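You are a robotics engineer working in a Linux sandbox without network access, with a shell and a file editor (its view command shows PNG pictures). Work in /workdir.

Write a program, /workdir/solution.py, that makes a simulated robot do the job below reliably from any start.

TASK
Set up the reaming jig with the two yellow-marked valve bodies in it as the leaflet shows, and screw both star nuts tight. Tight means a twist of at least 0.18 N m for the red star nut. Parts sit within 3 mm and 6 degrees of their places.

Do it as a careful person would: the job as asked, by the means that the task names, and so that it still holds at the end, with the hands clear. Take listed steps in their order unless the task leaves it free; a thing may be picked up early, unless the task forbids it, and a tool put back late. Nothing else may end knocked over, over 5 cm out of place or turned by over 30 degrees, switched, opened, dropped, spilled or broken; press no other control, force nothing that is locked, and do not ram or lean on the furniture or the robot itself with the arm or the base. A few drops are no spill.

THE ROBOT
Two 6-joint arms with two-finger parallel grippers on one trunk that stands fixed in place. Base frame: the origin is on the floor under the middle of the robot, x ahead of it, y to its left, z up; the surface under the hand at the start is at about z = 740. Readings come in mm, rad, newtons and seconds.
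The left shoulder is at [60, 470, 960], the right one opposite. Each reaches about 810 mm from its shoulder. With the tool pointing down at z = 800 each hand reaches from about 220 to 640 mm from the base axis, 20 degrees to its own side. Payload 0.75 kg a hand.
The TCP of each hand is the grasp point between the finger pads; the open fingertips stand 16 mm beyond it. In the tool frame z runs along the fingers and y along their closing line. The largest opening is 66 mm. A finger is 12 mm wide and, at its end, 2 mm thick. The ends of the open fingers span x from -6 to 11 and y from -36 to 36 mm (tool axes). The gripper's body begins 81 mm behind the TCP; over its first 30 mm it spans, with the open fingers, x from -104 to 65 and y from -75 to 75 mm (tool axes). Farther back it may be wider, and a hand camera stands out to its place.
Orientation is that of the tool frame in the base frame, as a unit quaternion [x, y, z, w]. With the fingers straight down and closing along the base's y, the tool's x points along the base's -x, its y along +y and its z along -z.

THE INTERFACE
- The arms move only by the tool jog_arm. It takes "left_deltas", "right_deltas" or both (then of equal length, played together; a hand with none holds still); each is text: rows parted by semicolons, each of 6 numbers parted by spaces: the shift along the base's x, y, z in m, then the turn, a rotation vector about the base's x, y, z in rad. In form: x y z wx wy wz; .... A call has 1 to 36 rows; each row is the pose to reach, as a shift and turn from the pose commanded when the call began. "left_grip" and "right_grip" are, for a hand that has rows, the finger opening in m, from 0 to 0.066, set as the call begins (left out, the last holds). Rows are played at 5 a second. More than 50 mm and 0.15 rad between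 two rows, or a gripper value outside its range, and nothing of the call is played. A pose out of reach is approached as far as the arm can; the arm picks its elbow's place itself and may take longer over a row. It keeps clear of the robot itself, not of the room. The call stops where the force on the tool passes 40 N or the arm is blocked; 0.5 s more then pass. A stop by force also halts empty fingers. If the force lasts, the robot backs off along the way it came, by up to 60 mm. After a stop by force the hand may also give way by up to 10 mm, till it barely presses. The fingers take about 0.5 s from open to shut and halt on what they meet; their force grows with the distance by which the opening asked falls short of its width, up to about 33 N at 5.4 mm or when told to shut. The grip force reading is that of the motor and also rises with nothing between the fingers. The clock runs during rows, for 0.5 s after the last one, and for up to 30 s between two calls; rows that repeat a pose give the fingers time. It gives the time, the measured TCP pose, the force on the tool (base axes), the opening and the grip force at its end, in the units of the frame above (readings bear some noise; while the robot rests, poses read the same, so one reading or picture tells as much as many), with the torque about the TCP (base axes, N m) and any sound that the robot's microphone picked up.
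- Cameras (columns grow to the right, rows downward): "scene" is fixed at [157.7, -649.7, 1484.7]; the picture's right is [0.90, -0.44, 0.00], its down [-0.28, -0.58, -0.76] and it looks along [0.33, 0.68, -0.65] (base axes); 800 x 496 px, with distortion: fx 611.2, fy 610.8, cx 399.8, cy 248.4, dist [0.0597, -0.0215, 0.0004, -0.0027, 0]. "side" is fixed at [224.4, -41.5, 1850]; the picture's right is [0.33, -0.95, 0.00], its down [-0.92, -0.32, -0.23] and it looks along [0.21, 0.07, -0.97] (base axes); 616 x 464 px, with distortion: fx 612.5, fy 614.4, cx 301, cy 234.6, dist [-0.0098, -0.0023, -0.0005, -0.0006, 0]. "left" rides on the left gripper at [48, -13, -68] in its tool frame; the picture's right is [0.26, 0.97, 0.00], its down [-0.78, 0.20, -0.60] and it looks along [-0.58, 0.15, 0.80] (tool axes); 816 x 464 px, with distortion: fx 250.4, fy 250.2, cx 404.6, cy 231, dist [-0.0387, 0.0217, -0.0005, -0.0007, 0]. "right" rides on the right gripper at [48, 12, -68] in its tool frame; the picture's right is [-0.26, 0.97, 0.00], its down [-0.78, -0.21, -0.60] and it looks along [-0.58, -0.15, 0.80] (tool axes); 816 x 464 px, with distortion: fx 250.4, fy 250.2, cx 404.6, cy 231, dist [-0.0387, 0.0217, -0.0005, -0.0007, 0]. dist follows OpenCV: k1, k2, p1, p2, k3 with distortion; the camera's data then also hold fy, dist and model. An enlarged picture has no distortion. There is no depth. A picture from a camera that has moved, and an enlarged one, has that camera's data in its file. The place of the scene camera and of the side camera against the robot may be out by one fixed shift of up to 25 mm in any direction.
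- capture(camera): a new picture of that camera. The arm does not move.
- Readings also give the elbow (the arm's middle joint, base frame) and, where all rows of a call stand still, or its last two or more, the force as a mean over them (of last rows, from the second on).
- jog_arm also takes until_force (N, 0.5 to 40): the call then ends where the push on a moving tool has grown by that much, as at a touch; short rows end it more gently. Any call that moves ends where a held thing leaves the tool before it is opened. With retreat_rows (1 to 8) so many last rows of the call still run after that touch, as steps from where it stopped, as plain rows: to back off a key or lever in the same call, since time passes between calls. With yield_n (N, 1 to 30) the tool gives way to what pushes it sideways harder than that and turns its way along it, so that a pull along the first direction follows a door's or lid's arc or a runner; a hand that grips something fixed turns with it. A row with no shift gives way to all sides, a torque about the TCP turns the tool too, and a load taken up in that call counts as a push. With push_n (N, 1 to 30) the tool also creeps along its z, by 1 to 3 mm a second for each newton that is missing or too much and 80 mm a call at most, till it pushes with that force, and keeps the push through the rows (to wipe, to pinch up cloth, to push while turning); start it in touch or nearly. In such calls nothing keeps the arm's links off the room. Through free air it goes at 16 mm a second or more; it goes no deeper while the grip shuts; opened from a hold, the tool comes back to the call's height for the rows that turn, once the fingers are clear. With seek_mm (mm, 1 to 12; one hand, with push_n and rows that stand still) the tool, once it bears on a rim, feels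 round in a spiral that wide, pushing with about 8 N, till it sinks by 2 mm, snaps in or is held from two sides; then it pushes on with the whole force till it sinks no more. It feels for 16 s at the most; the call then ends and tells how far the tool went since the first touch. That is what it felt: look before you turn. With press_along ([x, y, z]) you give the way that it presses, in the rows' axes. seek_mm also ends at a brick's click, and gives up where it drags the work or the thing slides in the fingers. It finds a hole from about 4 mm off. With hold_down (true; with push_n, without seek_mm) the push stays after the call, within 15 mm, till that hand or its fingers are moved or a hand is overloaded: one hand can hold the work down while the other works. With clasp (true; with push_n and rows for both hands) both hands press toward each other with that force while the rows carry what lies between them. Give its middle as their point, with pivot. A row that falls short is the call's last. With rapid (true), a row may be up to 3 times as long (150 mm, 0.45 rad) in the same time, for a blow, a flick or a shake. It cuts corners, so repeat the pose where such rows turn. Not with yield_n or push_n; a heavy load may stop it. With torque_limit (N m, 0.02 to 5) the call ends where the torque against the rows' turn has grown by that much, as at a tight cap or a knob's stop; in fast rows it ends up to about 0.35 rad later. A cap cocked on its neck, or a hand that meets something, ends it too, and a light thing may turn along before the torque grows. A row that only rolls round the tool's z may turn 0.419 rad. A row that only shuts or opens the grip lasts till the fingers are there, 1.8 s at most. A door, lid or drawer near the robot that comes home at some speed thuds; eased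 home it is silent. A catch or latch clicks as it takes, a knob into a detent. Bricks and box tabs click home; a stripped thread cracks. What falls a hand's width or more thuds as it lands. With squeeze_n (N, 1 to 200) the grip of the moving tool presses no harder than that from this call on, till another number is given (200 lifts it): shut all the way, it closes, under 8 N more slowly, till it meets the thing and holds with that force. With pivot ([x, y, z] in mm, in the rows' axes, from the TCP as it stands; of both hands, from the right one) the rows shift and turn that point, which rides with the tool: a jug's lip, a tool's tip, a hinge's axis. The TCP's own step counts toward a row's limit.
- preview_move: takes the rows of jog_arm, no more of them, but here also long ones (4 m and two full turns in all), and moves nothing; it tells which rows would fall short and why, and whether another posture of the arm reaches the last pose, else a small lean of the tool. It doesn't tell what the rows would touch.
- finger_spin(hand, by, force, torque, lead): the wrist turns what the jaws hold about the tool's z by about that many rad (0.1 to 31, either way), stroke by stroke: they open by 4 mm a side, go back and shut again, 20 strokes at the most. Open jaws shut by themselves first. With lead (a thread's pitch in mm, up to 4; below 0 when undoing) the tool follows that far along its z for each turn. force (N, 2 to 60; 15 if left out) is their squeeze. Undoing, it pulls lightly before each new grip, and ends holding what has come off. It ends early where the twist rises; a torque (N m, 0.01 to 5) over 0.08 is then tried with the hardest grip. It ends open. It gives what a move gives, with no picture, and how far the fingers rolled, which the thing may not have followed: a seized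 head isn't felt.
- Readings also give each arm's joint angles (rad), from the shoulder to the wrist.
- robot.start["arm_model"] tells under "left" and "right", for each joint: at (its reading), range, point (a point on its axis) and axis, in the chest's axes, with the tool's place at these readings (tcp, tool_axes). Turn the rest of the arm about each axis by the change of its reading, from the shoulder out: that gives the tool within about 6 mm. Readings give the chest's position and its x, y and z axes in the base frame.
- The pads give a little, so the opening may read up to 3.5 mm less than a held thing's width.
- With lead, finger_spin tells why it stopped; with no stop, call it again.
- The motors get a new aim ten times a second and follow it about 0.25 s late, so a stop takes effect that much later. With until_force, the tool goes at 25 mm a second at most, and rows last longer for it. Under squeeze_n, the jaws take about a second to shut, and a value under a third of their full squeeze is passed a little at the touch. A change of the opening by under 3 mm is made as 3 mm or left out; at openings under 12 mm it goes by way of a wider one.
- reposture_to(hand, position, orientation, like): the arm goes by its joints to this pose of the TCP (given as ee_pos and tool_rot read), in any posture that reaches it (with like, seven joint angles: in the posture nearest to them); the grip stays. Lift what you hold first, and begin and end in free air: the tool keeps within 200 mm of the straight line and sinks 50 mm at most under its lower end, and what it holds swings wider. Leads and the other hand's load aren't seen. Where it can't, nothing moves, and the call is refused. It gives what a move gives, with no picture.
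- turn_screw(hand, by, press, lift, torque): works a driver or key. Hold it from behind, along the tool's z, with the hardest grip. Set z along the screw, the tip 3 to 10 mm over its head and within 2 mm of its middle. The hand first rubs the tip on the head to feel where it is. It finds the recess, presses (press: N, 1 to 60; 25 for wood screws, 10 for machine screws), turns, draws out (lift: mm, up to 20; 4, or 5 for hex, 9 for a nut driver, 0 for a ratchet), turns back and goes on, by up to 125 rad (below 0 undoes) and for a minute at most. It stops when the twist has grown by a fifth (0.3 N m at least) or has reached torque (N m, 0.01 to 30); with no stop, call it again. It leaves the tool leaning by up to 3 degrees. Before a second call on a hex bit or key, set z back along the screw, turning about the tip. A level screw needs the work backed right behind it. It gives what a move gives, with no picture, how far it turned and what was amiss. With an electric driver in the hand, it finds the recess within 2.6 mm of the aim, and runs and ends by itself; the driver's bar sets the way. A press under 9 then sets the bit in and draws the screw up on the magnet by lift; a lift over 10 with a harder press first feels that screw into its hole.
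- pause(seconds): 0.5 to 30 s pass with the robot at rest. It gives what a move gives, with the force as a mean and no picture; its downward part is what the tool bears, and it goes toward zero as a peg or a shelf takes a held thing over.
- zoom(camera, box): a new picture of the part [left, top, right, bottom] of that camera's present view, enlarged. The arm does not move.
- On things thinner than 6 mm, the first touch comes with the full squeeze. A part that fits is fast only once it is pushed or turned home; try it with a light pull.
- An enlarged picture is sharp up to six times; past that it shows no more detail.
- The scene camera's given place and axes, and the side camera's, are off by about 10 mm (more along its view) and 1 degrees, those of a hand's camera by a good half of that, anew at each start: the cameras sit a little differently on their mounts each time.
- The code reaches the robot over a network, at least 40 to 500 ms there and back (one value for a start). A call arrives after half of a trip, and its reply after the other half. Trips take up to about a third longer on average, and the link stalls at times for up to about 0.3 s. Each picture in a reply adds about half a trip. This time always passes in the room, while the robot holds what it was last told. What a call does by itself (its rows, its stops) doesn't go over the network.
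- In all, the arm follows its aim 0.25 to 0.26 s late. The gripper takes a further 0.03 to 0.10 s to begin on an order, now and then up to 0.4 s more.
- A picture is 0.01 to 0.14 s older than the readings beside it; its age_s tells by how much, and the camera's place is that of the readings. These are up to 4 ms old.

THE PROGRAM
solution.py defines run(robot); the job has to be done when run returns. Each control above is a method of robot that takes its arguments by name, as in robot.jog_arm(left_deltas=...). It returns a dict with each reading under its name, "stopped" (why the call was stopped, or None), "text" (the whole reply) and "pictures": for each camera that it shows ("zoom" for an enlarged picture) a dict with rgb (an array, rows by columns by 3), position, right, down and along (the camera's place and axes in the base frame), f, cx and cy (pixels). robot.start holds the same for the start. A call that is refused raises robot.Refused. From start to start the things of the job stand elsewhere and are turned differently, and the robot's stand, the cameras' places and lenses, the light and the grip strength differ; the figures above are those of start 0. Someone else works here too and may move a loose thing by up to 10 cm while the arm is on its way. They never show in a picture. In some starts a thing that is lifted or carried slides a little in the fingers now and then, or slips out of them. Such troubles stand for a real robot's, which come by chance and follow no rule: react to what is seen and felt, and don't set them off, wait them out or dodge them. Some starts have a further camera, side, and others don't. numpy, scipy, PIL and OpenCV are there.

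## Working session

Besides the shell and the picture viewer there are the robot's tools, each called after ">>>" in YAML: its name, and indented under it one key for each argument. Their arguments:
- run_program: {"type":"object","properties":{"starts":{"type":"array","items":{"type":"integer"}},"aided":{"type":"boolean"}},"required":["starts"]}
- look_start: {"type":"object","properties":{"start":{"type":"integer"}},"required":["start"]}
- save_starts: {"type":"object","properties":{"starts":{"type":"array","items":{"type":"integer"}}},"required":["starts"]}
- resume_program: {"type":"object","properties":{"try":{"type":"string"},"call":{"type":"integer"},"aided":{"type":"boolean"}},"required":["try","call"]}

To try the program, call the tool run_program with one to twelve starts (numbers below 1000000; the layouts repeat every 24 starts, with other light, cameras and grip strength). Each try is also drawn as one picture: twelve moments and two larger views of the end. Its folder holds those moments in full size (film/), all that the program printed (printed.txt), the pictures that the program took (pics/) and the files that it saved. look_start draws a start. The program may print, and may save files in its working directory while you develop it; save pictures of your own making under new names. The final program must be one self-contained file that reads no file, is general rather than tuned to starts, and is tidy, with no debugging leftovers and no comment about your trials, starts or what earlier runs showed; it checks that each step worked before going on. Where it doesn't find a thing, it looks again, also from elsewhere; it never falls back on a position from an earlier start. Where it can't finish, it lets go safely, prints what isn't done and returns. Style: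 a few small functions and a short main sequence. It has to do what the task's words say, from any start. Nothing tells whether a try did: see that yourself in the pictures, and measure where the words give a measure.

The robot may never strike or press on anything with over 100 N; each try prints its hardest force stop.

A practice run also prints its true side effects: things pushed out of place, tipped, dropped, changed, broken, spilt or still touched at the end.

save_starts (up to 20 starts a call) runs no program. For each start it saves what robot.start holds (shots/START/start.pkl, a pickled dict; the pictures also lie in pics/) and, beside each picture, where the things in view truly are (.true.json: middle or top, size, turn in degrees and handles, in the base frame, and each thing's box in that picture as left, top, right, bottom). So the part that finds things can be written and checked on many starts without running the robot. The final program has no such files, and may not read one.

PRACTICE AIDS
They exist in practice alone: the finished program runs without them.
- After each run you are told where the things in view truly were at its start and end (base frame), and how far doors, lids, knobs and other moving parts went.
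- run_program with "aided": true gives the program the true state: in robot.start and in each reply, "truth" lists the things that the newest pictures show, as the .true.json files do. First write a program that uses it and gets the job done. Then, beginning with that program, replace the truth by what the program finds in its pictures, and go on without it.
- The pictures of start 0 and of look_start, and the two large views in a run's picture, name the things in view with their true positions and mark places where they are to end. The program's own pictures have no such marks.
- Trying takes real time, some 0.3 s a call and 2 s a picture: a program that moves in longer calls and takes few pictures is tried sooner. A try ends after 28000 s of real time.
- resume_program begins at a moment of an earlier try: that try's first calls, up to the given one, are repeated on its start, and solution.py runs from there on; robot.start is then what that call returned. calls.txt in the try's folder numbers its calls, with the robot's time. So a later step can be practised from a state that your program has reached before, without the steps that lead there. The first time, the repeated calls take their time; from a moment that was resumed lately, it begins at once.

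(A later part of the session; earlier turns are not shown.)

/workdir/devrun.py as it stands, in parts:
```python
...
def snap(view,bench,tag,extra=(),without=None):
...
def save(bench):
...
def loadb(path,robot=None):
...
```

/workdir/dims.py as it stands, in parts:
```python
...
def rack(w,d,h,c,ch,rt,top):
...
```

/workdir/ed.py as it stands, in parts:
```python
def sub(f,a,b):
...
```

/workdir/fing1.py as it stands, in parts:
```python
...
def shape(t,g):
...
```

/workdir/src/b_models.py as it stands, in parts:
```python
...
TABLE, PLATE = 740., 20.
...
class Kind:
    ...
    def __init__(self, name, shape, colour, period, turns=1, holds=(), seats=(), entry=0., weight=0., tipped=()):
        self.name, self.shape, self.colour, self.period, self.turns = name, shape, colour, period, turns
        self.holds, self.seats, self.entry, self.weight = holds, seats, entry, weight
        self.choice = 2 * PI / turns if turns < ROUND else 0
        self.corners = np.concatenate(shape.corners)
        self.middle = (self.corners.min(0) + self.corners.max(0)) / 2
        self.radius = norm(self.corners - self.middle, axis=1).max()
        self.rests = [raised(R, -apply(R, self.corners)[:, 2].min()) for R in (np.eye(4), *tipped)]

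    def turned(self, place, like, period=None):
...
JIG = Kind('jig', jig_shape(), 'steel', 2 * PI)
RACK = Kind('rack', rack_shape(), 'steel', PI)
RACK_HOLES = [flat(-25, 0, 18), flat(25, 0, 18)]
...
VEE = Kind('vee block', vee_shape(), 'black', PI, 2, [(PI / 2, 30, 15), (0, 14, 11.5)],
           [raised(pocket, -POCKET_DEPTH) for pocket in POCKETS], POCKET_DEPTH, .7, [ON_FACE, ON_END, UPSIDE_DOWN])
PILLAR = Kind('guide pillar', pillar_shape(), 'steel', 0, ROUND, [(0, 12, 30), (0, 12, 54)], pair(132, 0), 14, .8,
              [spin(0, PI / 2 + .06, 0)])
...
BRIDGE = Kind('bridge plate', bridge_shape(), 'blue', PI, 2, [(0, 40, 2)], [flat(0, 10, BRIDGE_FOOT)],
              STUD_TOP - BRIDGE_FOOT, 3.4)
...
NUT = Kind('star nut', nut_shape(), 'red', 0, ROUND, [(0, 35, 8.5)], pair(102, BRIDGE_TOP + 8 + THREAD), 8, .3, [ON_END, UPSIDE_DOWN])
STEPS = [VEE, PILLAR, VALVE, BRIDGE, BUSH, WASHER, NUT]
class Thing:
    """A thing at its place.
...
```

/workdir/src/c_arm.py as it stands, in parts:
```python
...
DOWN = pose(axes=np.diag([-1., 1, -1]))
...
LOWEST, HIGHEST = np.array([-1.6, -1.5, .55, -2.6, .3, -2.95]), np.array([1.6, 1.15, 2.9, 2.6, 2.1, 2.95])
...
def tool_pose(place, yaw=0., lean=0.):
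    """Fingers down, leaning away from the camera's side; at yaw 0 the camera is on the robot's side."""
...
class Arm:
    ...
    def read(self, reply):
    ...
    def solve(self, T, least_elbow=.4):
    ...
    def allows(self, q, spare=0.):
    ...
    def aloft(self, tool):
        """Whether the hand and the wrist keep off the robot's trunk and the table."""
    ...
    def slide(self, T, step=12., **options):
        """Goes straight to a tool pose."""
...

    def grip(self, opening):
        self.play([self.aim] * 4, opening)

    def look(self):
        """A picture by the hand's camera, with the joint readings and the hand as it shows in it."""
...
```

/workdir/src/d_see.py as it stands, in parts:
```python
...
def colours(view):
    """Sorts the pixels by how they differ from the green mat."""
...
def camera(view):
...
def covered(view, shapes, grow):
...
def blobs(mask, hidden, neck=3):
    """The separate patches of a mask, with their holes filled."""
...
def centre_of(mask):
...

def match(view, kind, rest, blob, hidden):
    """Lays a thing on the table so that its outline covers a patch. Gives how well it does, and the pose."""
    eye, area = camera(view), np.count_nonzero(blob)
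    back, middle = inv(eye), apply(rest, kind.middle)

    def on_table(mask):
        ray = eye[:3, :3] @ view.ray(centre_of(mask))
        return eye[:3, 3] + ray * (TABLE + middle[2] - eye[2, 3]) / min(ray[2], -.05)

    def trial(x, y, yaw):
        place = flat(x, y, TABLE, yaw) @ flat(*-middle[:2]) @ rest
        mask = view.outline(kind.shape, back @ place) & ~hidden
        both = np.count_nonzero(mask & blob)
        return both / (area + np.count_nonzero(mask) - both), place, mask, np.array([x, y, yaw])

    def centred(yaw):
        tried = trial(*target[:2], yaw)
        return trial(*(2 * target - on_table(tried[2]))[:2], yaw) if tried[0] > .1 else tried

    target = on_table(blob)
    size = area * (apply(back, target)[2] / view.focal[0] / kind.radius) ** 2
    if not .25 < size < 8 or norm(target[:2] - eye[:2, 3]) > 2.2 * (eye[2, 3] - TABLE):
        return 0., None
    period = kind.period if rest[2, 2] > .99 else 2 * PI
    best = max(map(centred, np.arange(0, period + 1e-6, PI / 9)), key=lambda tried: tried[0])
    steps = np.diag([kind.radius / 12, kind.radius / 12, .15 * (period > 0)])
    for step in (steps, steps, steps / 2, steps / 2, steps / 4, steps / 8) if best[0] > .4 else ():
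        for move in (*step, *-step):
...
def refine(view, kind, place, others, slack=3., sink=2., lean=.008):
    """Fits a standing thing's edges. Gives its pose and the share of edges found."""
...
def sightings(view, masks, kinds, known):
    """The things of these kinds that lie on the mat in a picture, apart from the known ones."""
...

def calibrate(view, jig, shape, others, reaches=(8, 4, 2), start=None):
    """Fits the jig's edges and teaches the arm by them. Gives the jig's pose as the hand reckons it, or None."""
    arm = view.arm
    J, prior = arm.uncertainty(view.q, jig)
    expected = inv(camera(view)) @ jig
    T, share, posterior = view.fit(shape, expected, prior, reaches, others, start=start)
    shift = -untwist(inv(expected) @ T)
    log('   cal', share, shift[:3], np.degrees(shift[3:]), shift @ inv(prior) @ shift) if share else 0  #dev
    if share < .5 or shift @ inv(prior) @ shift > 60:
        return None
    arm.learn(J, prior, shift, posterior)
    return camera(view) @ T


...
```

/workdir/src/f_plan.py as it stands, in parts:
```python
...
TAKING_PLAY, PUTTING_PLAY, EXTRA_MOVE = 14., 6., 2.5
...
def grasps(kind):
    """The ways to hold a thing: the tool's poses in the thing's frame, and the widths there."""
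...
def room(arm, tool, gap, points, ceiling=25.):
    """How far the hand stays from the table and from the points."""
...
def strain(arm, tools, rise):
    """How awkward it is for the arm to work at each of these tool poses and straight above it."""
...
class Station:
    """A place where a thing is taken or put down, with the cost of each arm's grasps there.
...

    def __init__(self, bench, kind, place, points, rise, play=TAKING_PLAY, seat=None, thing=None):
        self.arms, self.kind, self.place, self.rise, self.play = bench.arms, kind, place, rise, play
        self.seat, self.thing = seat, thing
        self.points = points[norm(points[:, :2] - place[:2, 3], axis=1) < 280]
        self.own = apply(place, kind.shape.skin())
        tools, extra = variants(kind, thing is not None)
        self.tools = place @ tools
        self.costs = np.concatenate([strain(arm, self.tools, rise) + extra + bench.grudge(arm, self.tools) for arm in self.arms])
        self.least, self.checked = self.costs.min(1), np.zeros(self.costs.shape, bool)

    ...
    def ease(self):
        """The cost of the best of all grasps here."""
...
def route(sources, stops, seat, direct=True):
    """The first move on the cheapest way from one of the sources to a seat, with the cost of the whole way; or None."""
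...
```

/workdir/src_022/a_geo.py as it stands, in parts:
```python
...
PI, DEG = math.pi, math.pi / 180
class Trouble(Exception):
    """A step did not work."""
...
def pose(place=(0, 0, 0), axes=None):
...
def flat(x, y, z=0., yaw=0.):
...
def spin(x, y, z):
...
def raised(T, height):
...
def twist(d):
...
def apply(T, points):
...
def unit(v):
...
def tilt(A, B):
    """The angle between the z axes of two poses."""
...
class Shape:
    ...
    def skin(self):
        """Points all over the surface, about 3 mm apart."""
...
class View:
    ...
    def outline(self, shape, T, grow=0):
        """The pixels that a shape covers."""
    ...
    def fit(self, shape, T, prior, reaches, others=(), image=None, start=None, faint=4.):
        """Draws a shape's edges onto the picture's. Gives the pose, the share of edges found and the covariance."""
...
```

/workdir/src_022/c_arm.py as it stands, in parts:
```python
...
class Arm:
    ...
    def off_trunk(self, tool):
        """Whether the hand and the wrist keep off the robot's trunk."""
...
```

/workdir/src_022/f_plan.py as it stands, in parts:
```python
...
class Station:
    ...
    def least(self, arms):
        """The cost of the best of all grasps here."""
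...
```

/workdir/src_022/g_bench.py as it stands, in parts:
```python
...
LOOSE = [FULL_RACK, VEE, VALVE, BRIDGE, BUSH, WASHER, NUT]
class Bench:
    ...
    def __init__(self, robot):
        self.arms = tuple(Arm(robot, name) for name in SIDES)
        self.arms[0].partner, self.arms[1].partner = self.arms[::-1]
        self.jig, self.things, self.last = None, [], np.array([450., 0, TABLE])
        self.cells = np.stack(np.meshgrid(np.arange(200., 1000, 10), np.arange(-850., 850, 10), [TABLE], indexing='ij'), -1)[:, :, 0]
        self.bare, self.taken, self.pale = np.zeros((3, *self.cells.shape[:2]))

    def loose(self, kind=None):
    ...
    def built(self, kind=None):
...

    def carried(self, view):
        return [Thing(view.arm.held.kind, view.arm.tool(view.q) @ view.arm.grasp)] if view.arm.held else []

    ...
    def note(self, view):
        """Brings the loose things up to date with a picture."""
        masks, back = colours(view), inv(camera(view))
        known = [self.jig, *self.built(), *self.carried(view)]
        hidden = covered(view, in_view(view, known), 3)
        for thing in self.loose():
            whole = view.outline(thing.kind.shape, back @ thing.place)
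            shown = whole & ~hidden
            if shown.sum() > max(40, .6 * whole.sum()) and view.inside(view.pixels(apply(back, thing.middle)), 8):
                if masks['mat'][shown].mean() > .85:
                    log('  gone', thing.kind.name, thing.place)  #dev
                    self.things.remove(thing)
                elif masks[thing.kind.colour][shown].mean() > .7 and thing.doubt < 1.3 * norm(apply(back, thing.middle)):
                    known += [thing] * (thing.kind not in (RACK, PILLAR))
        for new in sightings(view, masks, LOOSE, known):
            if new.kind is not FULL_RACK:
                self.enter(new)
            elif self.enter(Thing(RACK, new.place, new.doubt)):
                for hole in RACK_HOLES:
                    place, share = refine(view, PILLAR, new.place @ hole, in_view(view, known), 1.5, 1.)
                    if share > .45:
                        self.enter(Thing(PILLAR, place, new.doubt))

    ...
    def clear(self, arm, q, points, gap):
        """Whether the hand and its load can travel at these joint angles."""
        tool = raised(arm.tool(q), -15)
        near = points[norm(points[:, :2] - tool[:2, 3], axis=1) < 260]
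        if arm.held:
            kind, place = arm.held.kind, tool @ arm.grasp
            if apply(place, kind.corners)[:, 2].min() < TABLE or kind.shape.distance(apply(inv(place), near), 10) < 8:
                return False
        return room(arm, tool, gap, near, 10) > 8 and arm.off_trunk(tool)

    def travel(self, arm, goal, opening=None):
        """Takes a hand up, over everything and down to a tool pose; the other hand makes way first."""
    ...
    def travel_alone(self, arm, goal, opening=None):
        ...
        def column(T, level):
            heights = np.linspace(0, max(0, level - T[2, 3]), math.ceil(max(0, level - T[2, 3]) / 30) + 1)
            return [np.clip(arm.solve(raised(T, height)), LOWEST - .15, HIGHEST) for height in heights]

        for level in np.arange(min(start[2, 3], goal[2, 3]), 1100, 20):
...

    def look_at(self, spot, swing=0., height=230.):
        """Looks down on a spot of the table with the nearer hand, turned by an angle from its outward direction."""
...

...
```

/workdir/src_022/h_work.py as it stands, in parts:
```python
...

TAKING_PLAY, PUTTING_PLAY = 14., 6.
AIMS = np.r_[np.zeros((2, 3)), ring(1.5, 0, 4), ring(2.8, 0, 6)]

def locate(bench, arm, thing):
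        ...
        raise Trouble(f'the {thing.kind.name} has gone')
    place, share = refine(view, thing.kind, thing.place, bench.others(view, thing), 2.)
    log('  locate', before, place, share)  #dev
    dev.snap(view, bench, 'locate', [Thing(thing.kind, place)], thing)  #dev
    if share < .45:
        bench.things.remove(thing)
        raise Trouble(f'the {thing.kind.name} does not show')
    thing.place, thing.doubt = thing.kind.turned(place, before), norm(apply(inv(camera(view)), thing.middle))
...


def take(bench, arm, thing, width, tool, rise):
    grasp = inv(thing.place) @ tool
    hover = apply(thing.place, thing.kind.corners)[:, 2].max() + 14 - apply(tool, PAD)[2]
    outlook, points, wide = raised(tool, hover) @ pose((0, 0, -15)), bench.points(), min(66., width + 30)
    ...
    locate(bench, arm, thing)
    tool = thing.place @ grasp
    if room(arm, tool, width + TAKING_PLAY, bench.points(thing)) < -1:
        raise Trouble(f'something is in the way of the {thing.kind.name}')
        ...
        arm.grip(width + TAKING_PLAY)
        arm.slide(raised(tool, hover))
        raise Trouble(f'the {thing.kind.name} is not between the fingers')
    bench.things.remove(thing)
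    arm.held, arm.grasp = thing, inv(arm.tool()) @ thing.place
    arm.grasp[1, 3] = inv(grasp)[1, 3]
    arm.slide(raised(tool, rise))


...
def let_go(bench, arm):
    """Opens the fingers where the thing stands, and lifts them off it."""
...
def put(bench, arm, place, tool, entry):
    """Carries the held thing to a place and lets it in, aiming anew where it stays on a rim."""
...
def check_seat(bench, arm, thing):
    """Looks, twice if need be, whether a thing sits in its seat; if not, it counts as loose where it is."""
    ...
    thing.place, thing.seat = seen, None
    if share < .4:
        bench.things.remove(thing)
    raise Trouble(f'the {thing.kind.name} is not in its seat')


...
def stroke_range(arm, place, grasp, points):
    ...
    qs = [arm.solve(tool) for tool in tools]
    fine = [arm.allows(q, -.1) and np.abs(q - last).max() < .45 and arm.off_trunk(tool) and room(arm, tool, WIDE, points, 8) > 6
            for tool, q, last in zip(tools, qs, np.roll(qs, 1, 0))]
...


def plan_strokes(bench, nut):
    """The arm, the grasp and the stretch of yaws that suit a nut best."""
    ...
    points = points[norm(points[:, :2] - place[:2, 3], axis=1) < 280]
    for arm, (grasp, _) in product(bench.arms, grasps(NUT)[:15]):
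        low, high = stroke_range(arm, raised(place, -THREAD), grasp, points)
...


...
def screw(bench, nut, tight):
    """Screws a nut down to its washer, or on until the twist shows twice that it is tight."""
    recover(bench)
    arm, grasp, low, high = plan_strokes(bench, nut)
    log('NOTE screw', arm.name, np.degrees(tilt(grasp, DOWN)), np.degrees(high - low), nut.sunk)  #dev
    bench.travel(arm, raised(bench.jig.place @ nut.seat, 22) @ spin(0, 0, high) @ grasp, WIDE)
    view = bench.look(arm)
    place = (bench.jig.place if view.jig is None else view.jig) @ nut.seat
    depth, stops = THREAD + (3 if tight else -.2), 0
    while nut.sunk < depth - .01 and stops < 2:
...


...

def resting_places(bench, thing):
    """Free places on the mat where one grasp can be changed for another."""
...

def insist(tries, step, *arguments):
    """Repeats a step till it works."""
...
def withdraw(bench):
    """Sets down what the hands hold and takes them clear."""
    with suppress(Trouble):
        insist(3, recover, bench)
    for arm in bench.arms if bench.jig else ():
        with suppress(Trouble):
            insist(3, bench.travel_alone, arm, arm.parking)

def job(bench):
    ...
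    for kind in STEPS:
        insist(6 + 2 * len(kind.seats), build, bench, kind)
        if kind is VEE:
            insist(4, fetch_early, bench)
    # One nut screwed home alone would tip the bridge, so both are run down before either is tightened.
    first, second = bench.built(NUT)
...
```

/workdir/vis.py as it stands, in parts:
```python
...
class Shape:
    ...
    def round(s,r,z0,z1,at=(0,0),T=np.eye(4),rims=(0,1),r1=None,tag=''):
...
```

```bash
cd /workdir; python - <<'EOF'
from ed import sub
sub('b_models.py','''        self.rests = [raised(R, -apply(R, self.corners)[:, 2].min()) for R in (np.eye(4), *tipped)]
''','''        self.rests = [pose((*-apply(R, self.middle)[:2], -apply(R, self.corners)[:, 2].min())) @ R for R in (np.eye(4), *tipped)]
''')
sub('d_see.py',"place = flat(x, y, TABLE, yaw) @ flat(*-middle[:2]) @ rest","place = flat(x, y, TABLE, yaw) @ rest")
sub('d_see.py','''    def on_table(mask):
        ray = eye[:3, :3] @ view.ray(centre_of(mask))
        return eye[:3, 3] + ray * (TABLE + middle[2] - eye[2, 3]) / min(ray[2], -.05)

''','')
sub('d_see.py',"on_table(tried[2])","spot_of(view, tried[2], level)")
sub('d_see.py',"target = on_table(blob)","target = spot_of(view, blob, level)")
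sub('d_see.py',"back, middle = inv(eye), apply(rest, kind.middle)","back, level = inv(eye), TABLE + apply(rest, kind.middle)[2]")
sub('d_see.py','''def match(view''','''def spot_of(view, mask, level):
    """The point at a height that shows in the middle of a patch."""
    eye = camera(view)
    ray = eye[:3, :3] @ view.ray(centre_of(mask))
    return eye[:3, 3] + ray * (level - eye[2, 3]) / min(ray[2], -.05)


def match(view''')
sub('d_see.py','''def calibrate(view''','''Sight = namedtuple('Sight', 'view back blob hidden others')


def cover(sight, kind, place):
    """How well a thing's outline covers a patch once it is moved onto it, less a little for that move."""
    mask = sight.view.outline(kind.shape, sight.back @ place)
    shift = centre_of(sight.blob) - centre_of(mask & ~sight.hidden)
    mask = np.roll(mask, shift[::-1].round().astype(int), (0, 1)) & ~sight.hidden
    return np.count_nonzero(mask & sight.blob) / np.count_nonzero(mask | sight.blob) - (norm(shift) / 40) ** 2


def free_poses(kind, sights):
    """Poses, resting or not, in which a thing's outline fits its patches in several pictures."""
    eyes = [inv(sight.back) for sight in sights]
    rays = [unit(eye[:3, :3] @ sight.view.ray(centre_of(sight.blob))) for eye, sight in zip(eyes, sights)]
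    across = [np.eye(3) - np.outer(ray, ray) for ray in rays]
    middle = np.linalg.solve(sum(across) + 1e-6 * np.eye(3), sum(A @ eye[:3, 3] for A, eye in zip(across, eyes)))

    def score(place):
        return sum(cover(sight, kind, place) for sight in sights)

    turns = [R for R in Rotation.random(800, random_state=1).as_matrix() if R[2, 2] > -.3 or len(kind.rests) > 2]
    for place in sorted((pose(middle, R) @ pose(-kind.middle) for R in turns), key=score)[-5:]:
        for step in (.25, .12, .12, .06):
            moves = [pose(kind.middle) @ twist(d) @ pose(-kind.middle) for d in step * np.diag([12, 12, 12, 1, 1, 1])]
            place = max([place] + [place @ move for move in moves] + [place @ inv(move) for move in moves], key=score)
        yield place


def pose_from(kind, sights):
    """How a thing lies, from its patches in several pictures. Gives how well that fits, and the pose."""
    resting = [match(sight.view, kind, rest, sight.blob, sight.hidden)[1] for sight in sights for rest in kind.rests]
    guesses = [(place, .008, .05) for place in resting if place is not None] + [(place, .1, 0.) for place in free_poses(kind, sights)]
    results = []
    for place, lean, favour in guesses:
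        fits = [refine(sight.view, kind, place, sight.others, lean=lean) for sight in sights]
        place = max(fits, key=lambda fit: fit[1])[0]
        covers, shares = [cover(sight, kind, place) for sight in sights], [share for _, share in fits]
        results.append((.6 * np.mean(covers) + .4 * np.mean(shares) + favour, place))
        log('   guess', results[-1][0], np.array(covers) * 100, np.array(shares) * 100, place, place[2, :3], lean)  #dev
    return max(results, key=lambda result: result[0])


def calibrate(view''')

s=open('src/g_bench.py').read()
a=s.index('    def look_at(')
s=s[:a]+'''    def look_at(self, spot, swing, slant, distance):
        """Looks at a spot with the nearer hand, slanting from above and turned from its outward direction."""
        arm, points = self.arms[int(spot[1] < 0)], self.points()
        outward = math.atan2(spot[1] - 470 * arm.side, spot[0] - 60) + swing
        eye = apply(flat(*spot, outward), distance * np.array([-math.sin(slant), 0, math.cos(slant)]))
        tool = tool_pose(eye, outward, slant - 18 * DEG) @ pose(-arm.mount[:3, 3])
        for rise in range(0, 200, 15):
            q = np.clip(arm.solve(raised(tool, rise), .8), LOWEST, HIGHEST)
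            if self.clear(arm, q, points, 66.):
                self.travel(arm, arm.tool(q), 66.)
                return self.look(arm)
        raise Trouble('no place to look from')

    def strangers(self, view, kind):
        """The patches of a kind's colour and size, on the mat or the jig, that no known thing accounts for."""
        masks, back = colours(view), inv(camera(view))
        under = [thing for thing in (self.jig, *self.built(BRIDGE)) if thing.kind.colour != kind.colour]
        others = self.others(view, *under)
        hidden, mask = covered(view, others, 3), masks[kind.colour]
        if kind.colour == 'brass':
            mask = mask | masks['metal'] & ~view.outline(JIG.shape, back @ self.jig.place, 3)
        mat = self.cells[self.bare > 0]
        for blob in blobs(mask, hidden, 5):
            spot = spot_of(view, blob, TABLE + 20)
            size = np.count_nonzero(blob) * (apply(back, spot)[2] / view.focal[0] / kind.radius) ** 2
            if .2 < size < 8 and norm(mat - spot, axis=1).min() < 70 and masks[kind.colour][blob].mean() > .04:
                yield spot, Sight(view, back, blob, hidden, others)

    def examine(self, kind, spot):
        """Looks at a spot from three sides, and takes in the thing that lies there in whatever way."""
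        sights = []
        for swing in (0, .9, -.9):
            with suppress(Trouble):
                view = self.look_at(spot, swing, 42 * DEG, 220)
                dev.snap(view, self, 'examine')  #dev
                near = [sight for place, sight in self.strangers(view, kind) if norm(place - spot) < 25 + kind.radius]
                sights += sorted(near, key=lambda sight: -np.count_nonzero(sight.blob))[:1]
            if not sights:
                return
        score, place = pose_from(kind, sights) if len(sights) > 1 else (0, None)
        log('NOTE examined', len(sights), score, place, None if place is None else place[2, :3], dev.truth(kind, place))  #dev
        if score > .6:
            self.things.append(Thing(kind, place))
            dev.snap(sights[-1].view, self, 'found')  #dev

    def lose(self, thing):
        """Forgets where a thing is and how it lies."""
        self.things = [other for other in self.things if other is not thing]
        self.last, self.fallen = thing.middle, thing.kind

    def search(self, kind):
        """Looks for the missing things of a kind, first where one was last and then all over the table."""
        jig, near, examined = self.jig.place[:3, 3], np.r_[self.last[:2], TABLE], []
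        spots = [(near, 0, 280), (near, .8, 330), (near, -.8, 330)]
        spots += [(jig + (x, y, -PLATE), next(self.swings), 350) for y in np.array([110, 330, -110, -330]) * math.copysign(1, near[1])
                  for x in (-130, 110)]
        for spot, swing, distance in spots:
            if self.complete(kind):
                break
            with suppress(Trouble):
                view = self.look_at(np.maximum(spot, (330, -700, 0)), swing, 22 * DEG, distance)
                dev.snap(view, self, 'search')  #dev
                for place in sorted((place for place, _ in self.strangers(view, kind)), key=lambda place: norm(place - near))[:2]:
                    if not self.complete(kind) and all(norm(place - other) > 20 for other in examined):
                        examined.append(place)
                        self.examine(kind, place)
        self.fallen = None
'''
open('src/g_bench.py','w').write(s)
sub('g_bench.py','''        self.jig, self.things, self.last = None, [], np.array([450., 0, TABLE])
''','''        self.jig, self.things, self.failures = None, [], []
        self.last, self.fallen, self.swings = np.array([450., 0, TABLE]), None, cycle((0, .6, -.6))
'''.replace(", self.swings = ",", self.swings = ").replace("cycle((0, .6, -.6))","[0, .6, -.6]"))
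sub('g_bench.py',"next(self.swings)","self.swings[0]")
sub('g_bench.py','''        self.fallen = None
''','''        else:
            self.swings = np.roll(self.swings, 1)
        self.fallen = None
''')
sub('g_bench.py','''    def carried(self, view):''','''    def complete(self, kind):
        return len(self.loose(kind) + self.built(kind)) >= len(kind.seats)

    def grudge(self, arm, tools):
        """An extra cost for tool poses like those at which an arm has failed."""
        return sum(3. * (norm(tools[..., :3, 3] - T[:3, 3], axis=-1) < 25) * ((tools * T)[..., :3, :3].sum((-1, -2)) > 2.9)
                   for failed, T in self.failures if failed is arm)

    def carried(self, view):''')
sub('g_bench.py',"for new in sightings(view, masks, LOOSE, known):","for new in sightings(view, masks, [kind for kind in LOOSE if kind is not self.fallen], known):")
sub('g_bench.py',"> 8 and arm.off_trunk(tool)","> 8 and arm.aloft(tool)")
sub('g_bench.py','''            return [np.clip(arm.solve(raised(T, height)), LOWEST - .15, HIGHEST) for height in heights]
''','''            elbow = min(.8, arm.solve(T)[2])
            return [np.clip(arm.solve(raised(T, height), elbow), LOWEST - .15, HIGHEST) for height in heights]
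''')
sub('g_bench.py','''and thing.doubt < 1.3 * norm(apply(back, thing.middle)):
''','''and thing.doubt < 1.3 * norm(apply(back, thing.middle)):
''')

s=open('src/h_work.py').read()
s=s.replace("TAKING_PLAY, PUTTING_PLAY = 14., 6.\n","")
a=s.index('def resting_places'); b=s.index('def insist')
s=s[:a]+'''def resting_places(bench, kind, points, tipped=False):
    """Free poses in which a thing can be put down for a change of grasp, each with its depth of entry."""
    found = []
    if kind is PILLAR:
        holes = [rack.place @ hole for rack in bench.loose(RACK) for hole in RACK_HOLES] + [bench.jig.place @ seat for seat in kind.seats]
        taken = [thing.place[:3, 3] for thing in bench.things if thing.kind is kind]
        found = [(hole, kind.entry) for hole in holes if all(norm(hole[:3, 3] - place) > 15 for place in taken)]
    free = (bench.bare > 0).astype(np.uint8)
    free[tuple(((points[:, :2] - bench.cells[0, 0, :2]) / 10).round().astype(int).clip(0, np.array(free.shape) - 1).T)] = 0
    space = 10 * cv2.distanceTransform(free, cv2.DIST_L2, 5) - min(kind.radius, 40)
    cost = norm(bench.cells - (340, 0, TABLE), axis=2) + 3 * np.maximum(50 - space, 0) + 1e4 * (space < 12)
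    for number in range(7):
        spot = bench.cells[np.unravel_index(cost.argmin(), cost.shape)]
        cost += 1e4 * (norm(bench.cells - spot, axis=2) < 80)
        near = points[norm(points - spot, axis=1) < kind.radius + 100]
        for rest in kind.rests[kind is PILLAR:3 if tipped and number < 4 else 1]:
            for yaw in np.arange(0, (kind.period if rest[2, 2] > .9 else 2 * PI) - .01, PI / 4) if rest[2, 2] < .9 or kind.period else [0]:
                place = flat(*spot, yaw) @ rest
                if rest[2, 2] > -.9 and kind.shape.distance(apply(inv(place), near)) > 8:
                    found.append((place, 0.))
    return found


def obstacles(bench, without=None, after=None):
    """Points on what stands in the way now, or once the steps up to a kind are done."""
    kinds = STEPS[:STEPS.index(after) + 1] if after else []
    return np.concatenate([bench.points(without)] + [apply(bench.jig.place @ seat, kind.shape.skin()) for kind in kinds for seat in kind.seats])


def source(bench, thing, after=None):
    entry = thing.kind.entry * (thing.middle[2] > TABLE + PLATE + 10)
    return Station(bench, thing.kind, thing.place, obstacles(bench, thing, after), entry, thing=thing)


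def open_seats(bench, kind):
    return [seat for seat in kind.seats if not any(thing.seat is seat for thing in bench.built(kind))]


def plan(bench, things, seats, early=False):
    """For each seat, the first move on the best way of one of the things to it. Early, they go to a resting place first."""
    kind, sources = things[0].kind, [source(bench, thing) for thing in things]
    points = obstacles(bench, after=STEPS[STEPS.index(kind) - 1] if early and kind is not VEE else None)
    places = resting_places(bench, kind, points, not all(thing.upright for thing in things))
    for seat in seats:
        target = Station(bench, kind, bench.jig.place @ seat, points, kind.entry, PUTTING_PLAY, seat)
        if seat is seats[0] or kind is PILLAR:
            stops = [Station(bench, kind, place, points, entry) for place, entry in places if norm(place - target.place) > 1]
        move = route(sources, stops, target, not early)
        if move:
            yield move, seat


def set_down(bench, arm):
    """Puts the held thing on a free place, upright if the grasp allows."""
    kind, points = arm.held.kind, bench.points()
    places = [(place @ spin(0, 0, 2 * PI * k / kind.turns), entry)
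              for place, entry in resting_places(bench, kind, points, True) for k in range(kind.turns)]
    tools = np.array([place for place, _ in places]).reshape(-1, 4, 4) @ inv(arm.grasp)
    costs = strain(arm, tools, 28) + bench.grudge(arm, tools) + [10 * (place[2, 2] < .9) for place, _ in places]
    for k in np.argsort(costs)[:np.count_nonzero(costs < np.inf)]:
        if room(arm, tools[k], arm.gap + PUTTING_PLAY, points) > 4:
            bench.failures.append((arm, tools[k]))
            put(bench, arm, places[k][0], tools[k], places[k][1])
            bench.failures.pop()
            return let_go(bench, arm)
    raise Trouble(f'no place for the {kind.name}')


def recover(bench):
    """After a failed move: frees the hands, and finds what has fallen."""
    for arm in bench.arms:
        if arm.held and arm.empty():
            arm.held.place = arm.tool() @ arm.grasp
            log('NOTE lost', arm.held.place)  #dev
            bench.lose(arm.held)
            arm.held = None
        if arm.held:
            arm.slide(raised(arm.tool(), 10), touching=True)
            set_down(bench, arm)
    kind, known = bench.fallen, list(bench.things)
    if kind:
        bench.search(kind)
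        for thing, seat in product([thing for thing in bench.loose(kind) if thing not in known], open_seats(bench, kind)):
            if thing.upright and norm(thing.middle - apply(bench.jig.place @ seat, kind.middle)) < 6:
                thing.seat = seat
                check_seat(bench, bench.look_at(thing.middle, 0, 35 * DEG, 130).arm, thing)


def carry(bench, move):
    """Takes a thing from one station to another."""
    thing, arm, tool = move.source.thing, move.arm, move.take
    log('MOVE', thing.kind.name, thing.place, 'relay' if move.target.seat is None else move.target.seat[:2, 3], move.target.place, arm.name, move.width, move.cost, move.take, move.put)  #dev
    bench.last = thing.middle
    try:
        take(bench, move)
        tool = move.put
        put(bench, arm, move.target.place, tool, move.target.entry)
    except Trouble:
        bench.failures += [(arm, tool)] * (not arm.empty())
        raise
    let_go(bench, arm)
    if move.target.seat is not None:
        thing.seat = move.target.seat
        check_seat(bench, arm, thing)


def move_aside(bench, things):
    """Takes the first of these things that can be moved to a resting place."""
    for thing in things:
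        for move, _ in plan(bench, [thing], open_seats(bench, thing.kind)[:1], early=True):
            carry(bench, move)
            return True
    return False


def fetch_early(bench, kind):
    """Brings out from behind the jig what could hardly be reached over it after this step."""
    def barred(thing):
        return source(bench, thing, thing.kind).ease() > 4 and source(bench, thing, kind).ease() > source(bench, thing).ease() + 1

    recover(bench)
    near = [thing for thing in bench.loose() if thing.kind in STEPS[STEPS.index(kind):] and thing.kind is not PILLAR
            and norm(thing.middle - bench.jig.middle) < 260]
    while near and move_aside(bench, sorted(filter(barred, near), key=lambda thing: source(bench, thing).ease())):
        near = [thing for thing in near if thing in bench.things and norm(thing.middle - bench.last) > 1e-6 and not thing.fetched]


def build(bench, kind):
    """Brings one more thing of a kind into the jig; the hardest seat comes first."""
    dev.save(bench)  #dev
    recover(bench)
    bench.search(kind)
    seats = open_seats(bench, kind)
    things = sorted(bench.loose(kind), key=lambda thing: thing.doubt)[:len(seats)]
    if seats and not things:
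        raise Trouble(f'no {kind.name} was found')
    for _ in range(4 if seats else 0):
        move, seat = max(plan(bench, things, seats), key=lambda planned: planned[0].cost, default=(None, None))
        if not move:
            near = [other for other in bench.loose() if other.kind in STEPS[2:] and 1 < norm(other.middle - things[0].middle) < 150]
            move_aside(bench, sorted(near, key=lambda other: norm(other.middle - things[0].middle)))
            break
        carry(bench, move)
        if move.target.seat is not None:
            return
        things, seats = [move.source.thing], [seat]
    if seats:
        raise Trouble(f'no way to bring a {kind.name} to its seat')


'''+s[b:]
open('src/h_work.py','w').write(s)
sub('h_work.py','''    recover(bench)
    near = [thing for thing in bench.loose() if thing.kind in STEPS[STEPS.index(kind):] and thing.kind is not PILLAR
            and norm(thing.middle - bench.jig.middle) < 260]
    while near and move_aside(bench, sorted(filter(barred, near), key=lambda thing: source(bench, thing).ease())):
        near = [thing for thing in near if thing in bench.things and norm(thing.middle - bench.last) > 1e-6 and not thing.fetched]
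''','''    recover(bench)
    for _ in range(4):
        near = [thing for thing in bench.loose() if thing.kind in STEPS and thing.kind is not PILLAR
                and norm(thing.middle - bench.jig.middle) < 260 and barred(thing)]
        if not move_aside(bench, sorted(near, key=lambda thing: source(bench, thing).ease())):
            return
''')
sub('h_work.py','''        insist(6 + 2 * len(kind.seats), build, bench, kind)
        if kind is VEE:
            insist(4, fetch_early, bench)
''','''        with suppress(Trouble):
            insist(4, fetch_early, bench, kind)
        while open_seats(bench, kind):
            insist(7, build, bench, kind)
''')
sub('h_work.py',"arm.off_trunk(tool) and room","arm.aloft(tool) and room")
sub('h_work.py',"for arm, (grasp, _) in product(bench.arms, grasps(NUT)[:15]):","for arm, grasp in product(bench.arms, grasps(NUT)[0][:17]):")
sub('h_work.py','''def take(bench, arm, thing, width, tool, rise):
    grasp = inv(thing.place) @ tool
''','''def take(bench, move):
    arm, thing, width, tool = move.arm, move.source.thing, move.width, move.take
    approach = inv(thing.place) @ tool
''')
sub('h_work.py',"    tool = thing.place @ grasp\n","    tool = thing.place @ approach\n")
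sub('h_work.py','''        arm.slide(raised(tool, hover))
        raise Trouble(f'the {thing.kind.name} is not between the fingers')
''','''        arm.slide(raised(tool, hover))
        bench.lose(thing)
        raise Trouble(f'the {thing.kind.name} is not between the fingers')
''')
sub('h_work.py','''    arm.held, arm.grasp = thing, inv(arm.tool()) @ thing.place
    arm.grasp[1, 3] = inv(grasp)[1, 3]
    arm.slide(raised(tool, rise))
''','''    arm.held, arm.grasp = thing, inv(arm.tool()) @ tool @ inv(move.grasp)
    arm.grasp[1, 3] = inv(move.grasp)[1, 3]
    arm.slide(raised(tool, move.source.rise))
''')
sub('h_work.py','''    place, share = refine(view, thing.kind, thing.place, bench.others(view, thing), 2.)
''','''    steady = thing.upright and (thing.kind is PILLAR or thing.place[2, 3] < TABLE + 6)
    place, share = refine(view, thing.kind, thing.place, bench.others(view, thing), 2., lean=.008 if steady else .05)
''')
sub('h_work.py','''        bench.things.remove(thing)
        raise Trouble(f'the {thing.kind.name} does not show')''','''        bench.lose(thing)
        raise Trouble(f'the {thing.kind.name} does not show')''')
sub('h_work.py','''    if share < .4:
        bench.things.remove(thing)
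''','''    if share < .55:
        bench.lose(thing)
''')
sub('f_plan.py','''points, rise, play=TAKING_PLAY, seat=None, thing=None):
        self.arms, self.kind, self.place, self.rise, self.play = bench.arms, kind, place, rise, play
        self.seat, self.thing = seat, thing
''','''points, entry, play=TAKING_PLAY, seat=None, thing=None):
        self.arms, self.kind, self.place, self.play, self.seat, self.thing = bench.arms, kind, place, play, seat, thing
        self.entry, self.rise = entry, max(22., entry + 14)
''')
sub('f_plan.py',"strain(arm, self.tools, rise)","strain(arm, self.tools, self.rise)")
sub('c_arm.py','''    def grip(self, opening):''','''    def empty(self):
        """Whether the fingers have shut on nothing."""
        return self.gap < 5 or 'left the tool' in str(self.reply.get('stopped'))

    def grip(self, opening):''')
s=open('devrun.py').read()
s+='''
def truth(kind,place):
    ts=[t for t in dev.robot.truth or [] if kind.name.split()[-1] in t['name']] if dev.robot and place is not None else []
    return min(((t['centre'],t['yaw']) for t in ts),key=lambda c:norm(c[0]-apply(place,kind.middle)),default='')
dev.truth=truth
'''
open('devrun.py','w').write(s)
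EOF
cat > t8.py <<'EOF'
# offline planning of whole job: t8.py layouts...
from devrun import *
import time,h_work
def plan(i):
    b=loadb('sv/%d.pkl'%i); out=[]; t0=time.time(); dev.quiet=True; n=[0]
    b.failures=[]; b.fallen=None; b.swings=[0]
    def do(bench,m):
        thing=m.source.thing; n[0]+=1
        tl=lambda T:int(np.degrees(tilt(T,DOWN))+.5)
        c=m.source.least.min()
        ask=norm(inv(thing.place)@m.take-m.grasp)>.01
        if m.cost>8.5 or ask or (m.target.seat is None and m.target.place[0,3]>430 and thing.kind is not PILLAR): out.append('%s(%d,%d)%s%s c%.1f t%d/%d%s'%(thing.kind.name.split()[-1][:4],*thing.place[:2,3],'>(%d,%d)'%tuple(m.target.place[:2,3]) if m.target.seat is None else '',m.arm.name[0],m.cost,tl(m.take),tl(m.put),'*'*int(ask)))
        thing.place=m.target.place; thing.seat=m.target.seat
    h_work.carry=do; b.survey=lambda:None; b.search=lambda *a:None; dev.save=lambda b:None
    def screw(b,nut,tight):
        if tight:
            arm,g,lo,hi=plan_strokes(b,nut)
            if hi-lo<100*DEG: out.append('%s%d/%d'%(arm.name[0],np.degrees(tilt(g,DOWN)),np.degrees(hi-lo)))
    h_work.screw=screw; h_work.insist=lambda n,f,*a:f(*a)
    try: job(b)
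    except Trouble as e: out.append('FAIL %s'%e)
    print(i,'%.0fs'%(time.time()-t0),'n%d'%n[0],'; '.join(out),flush=True)
if __name__=='__main__':
    from multiprocessing import Pool
    with Pool(2,maxtasksperchild=1) as p: p.map(plan,[int(a) for a in sys.argv[1:]] or range(24),1)
EOF
export OMP_NUM_THREADS=1 OPENBLAS_NUM_THREADS=1; timeout 500 python t8.py 0 2 5 13 2>&1 | tail -20
```

```text
0 11s n18 body(615,-49)r c3.8 t33/30*
2 20s n23 wash(619,-47)>(330,-30)r c10.2 t41/41*
13 4s n10 bloc(387,374)>(310,60)l c9.4 t0/0; bloc(555,242)l c3.8 t33/30*; bloc(608,114)l c5.7 t26/23*; FAIL no way to bring a guide pillar to its seat
5 26s n22 bloc(437,75)r c6.9 t39/37*; bloc(599,-70)r c6.3 t32/30*; bloc(602,96)>(320,0)l c7.5 t26/23*
```

```bash
cd /workdir && wc -l src/* && cat src/a_*.py src/b_*.py
```

```text
      0 src/__pycache__
    282 src/a_geo.py
    170 src/b_models.py
    210 src/c_arm.py
    212 src/d_see.py
    131 src/f_plan.py
    261 src/g_bench.py
    437 src/h_work.py
   1703 totalwc: src/__pycache__: Is a directory
```

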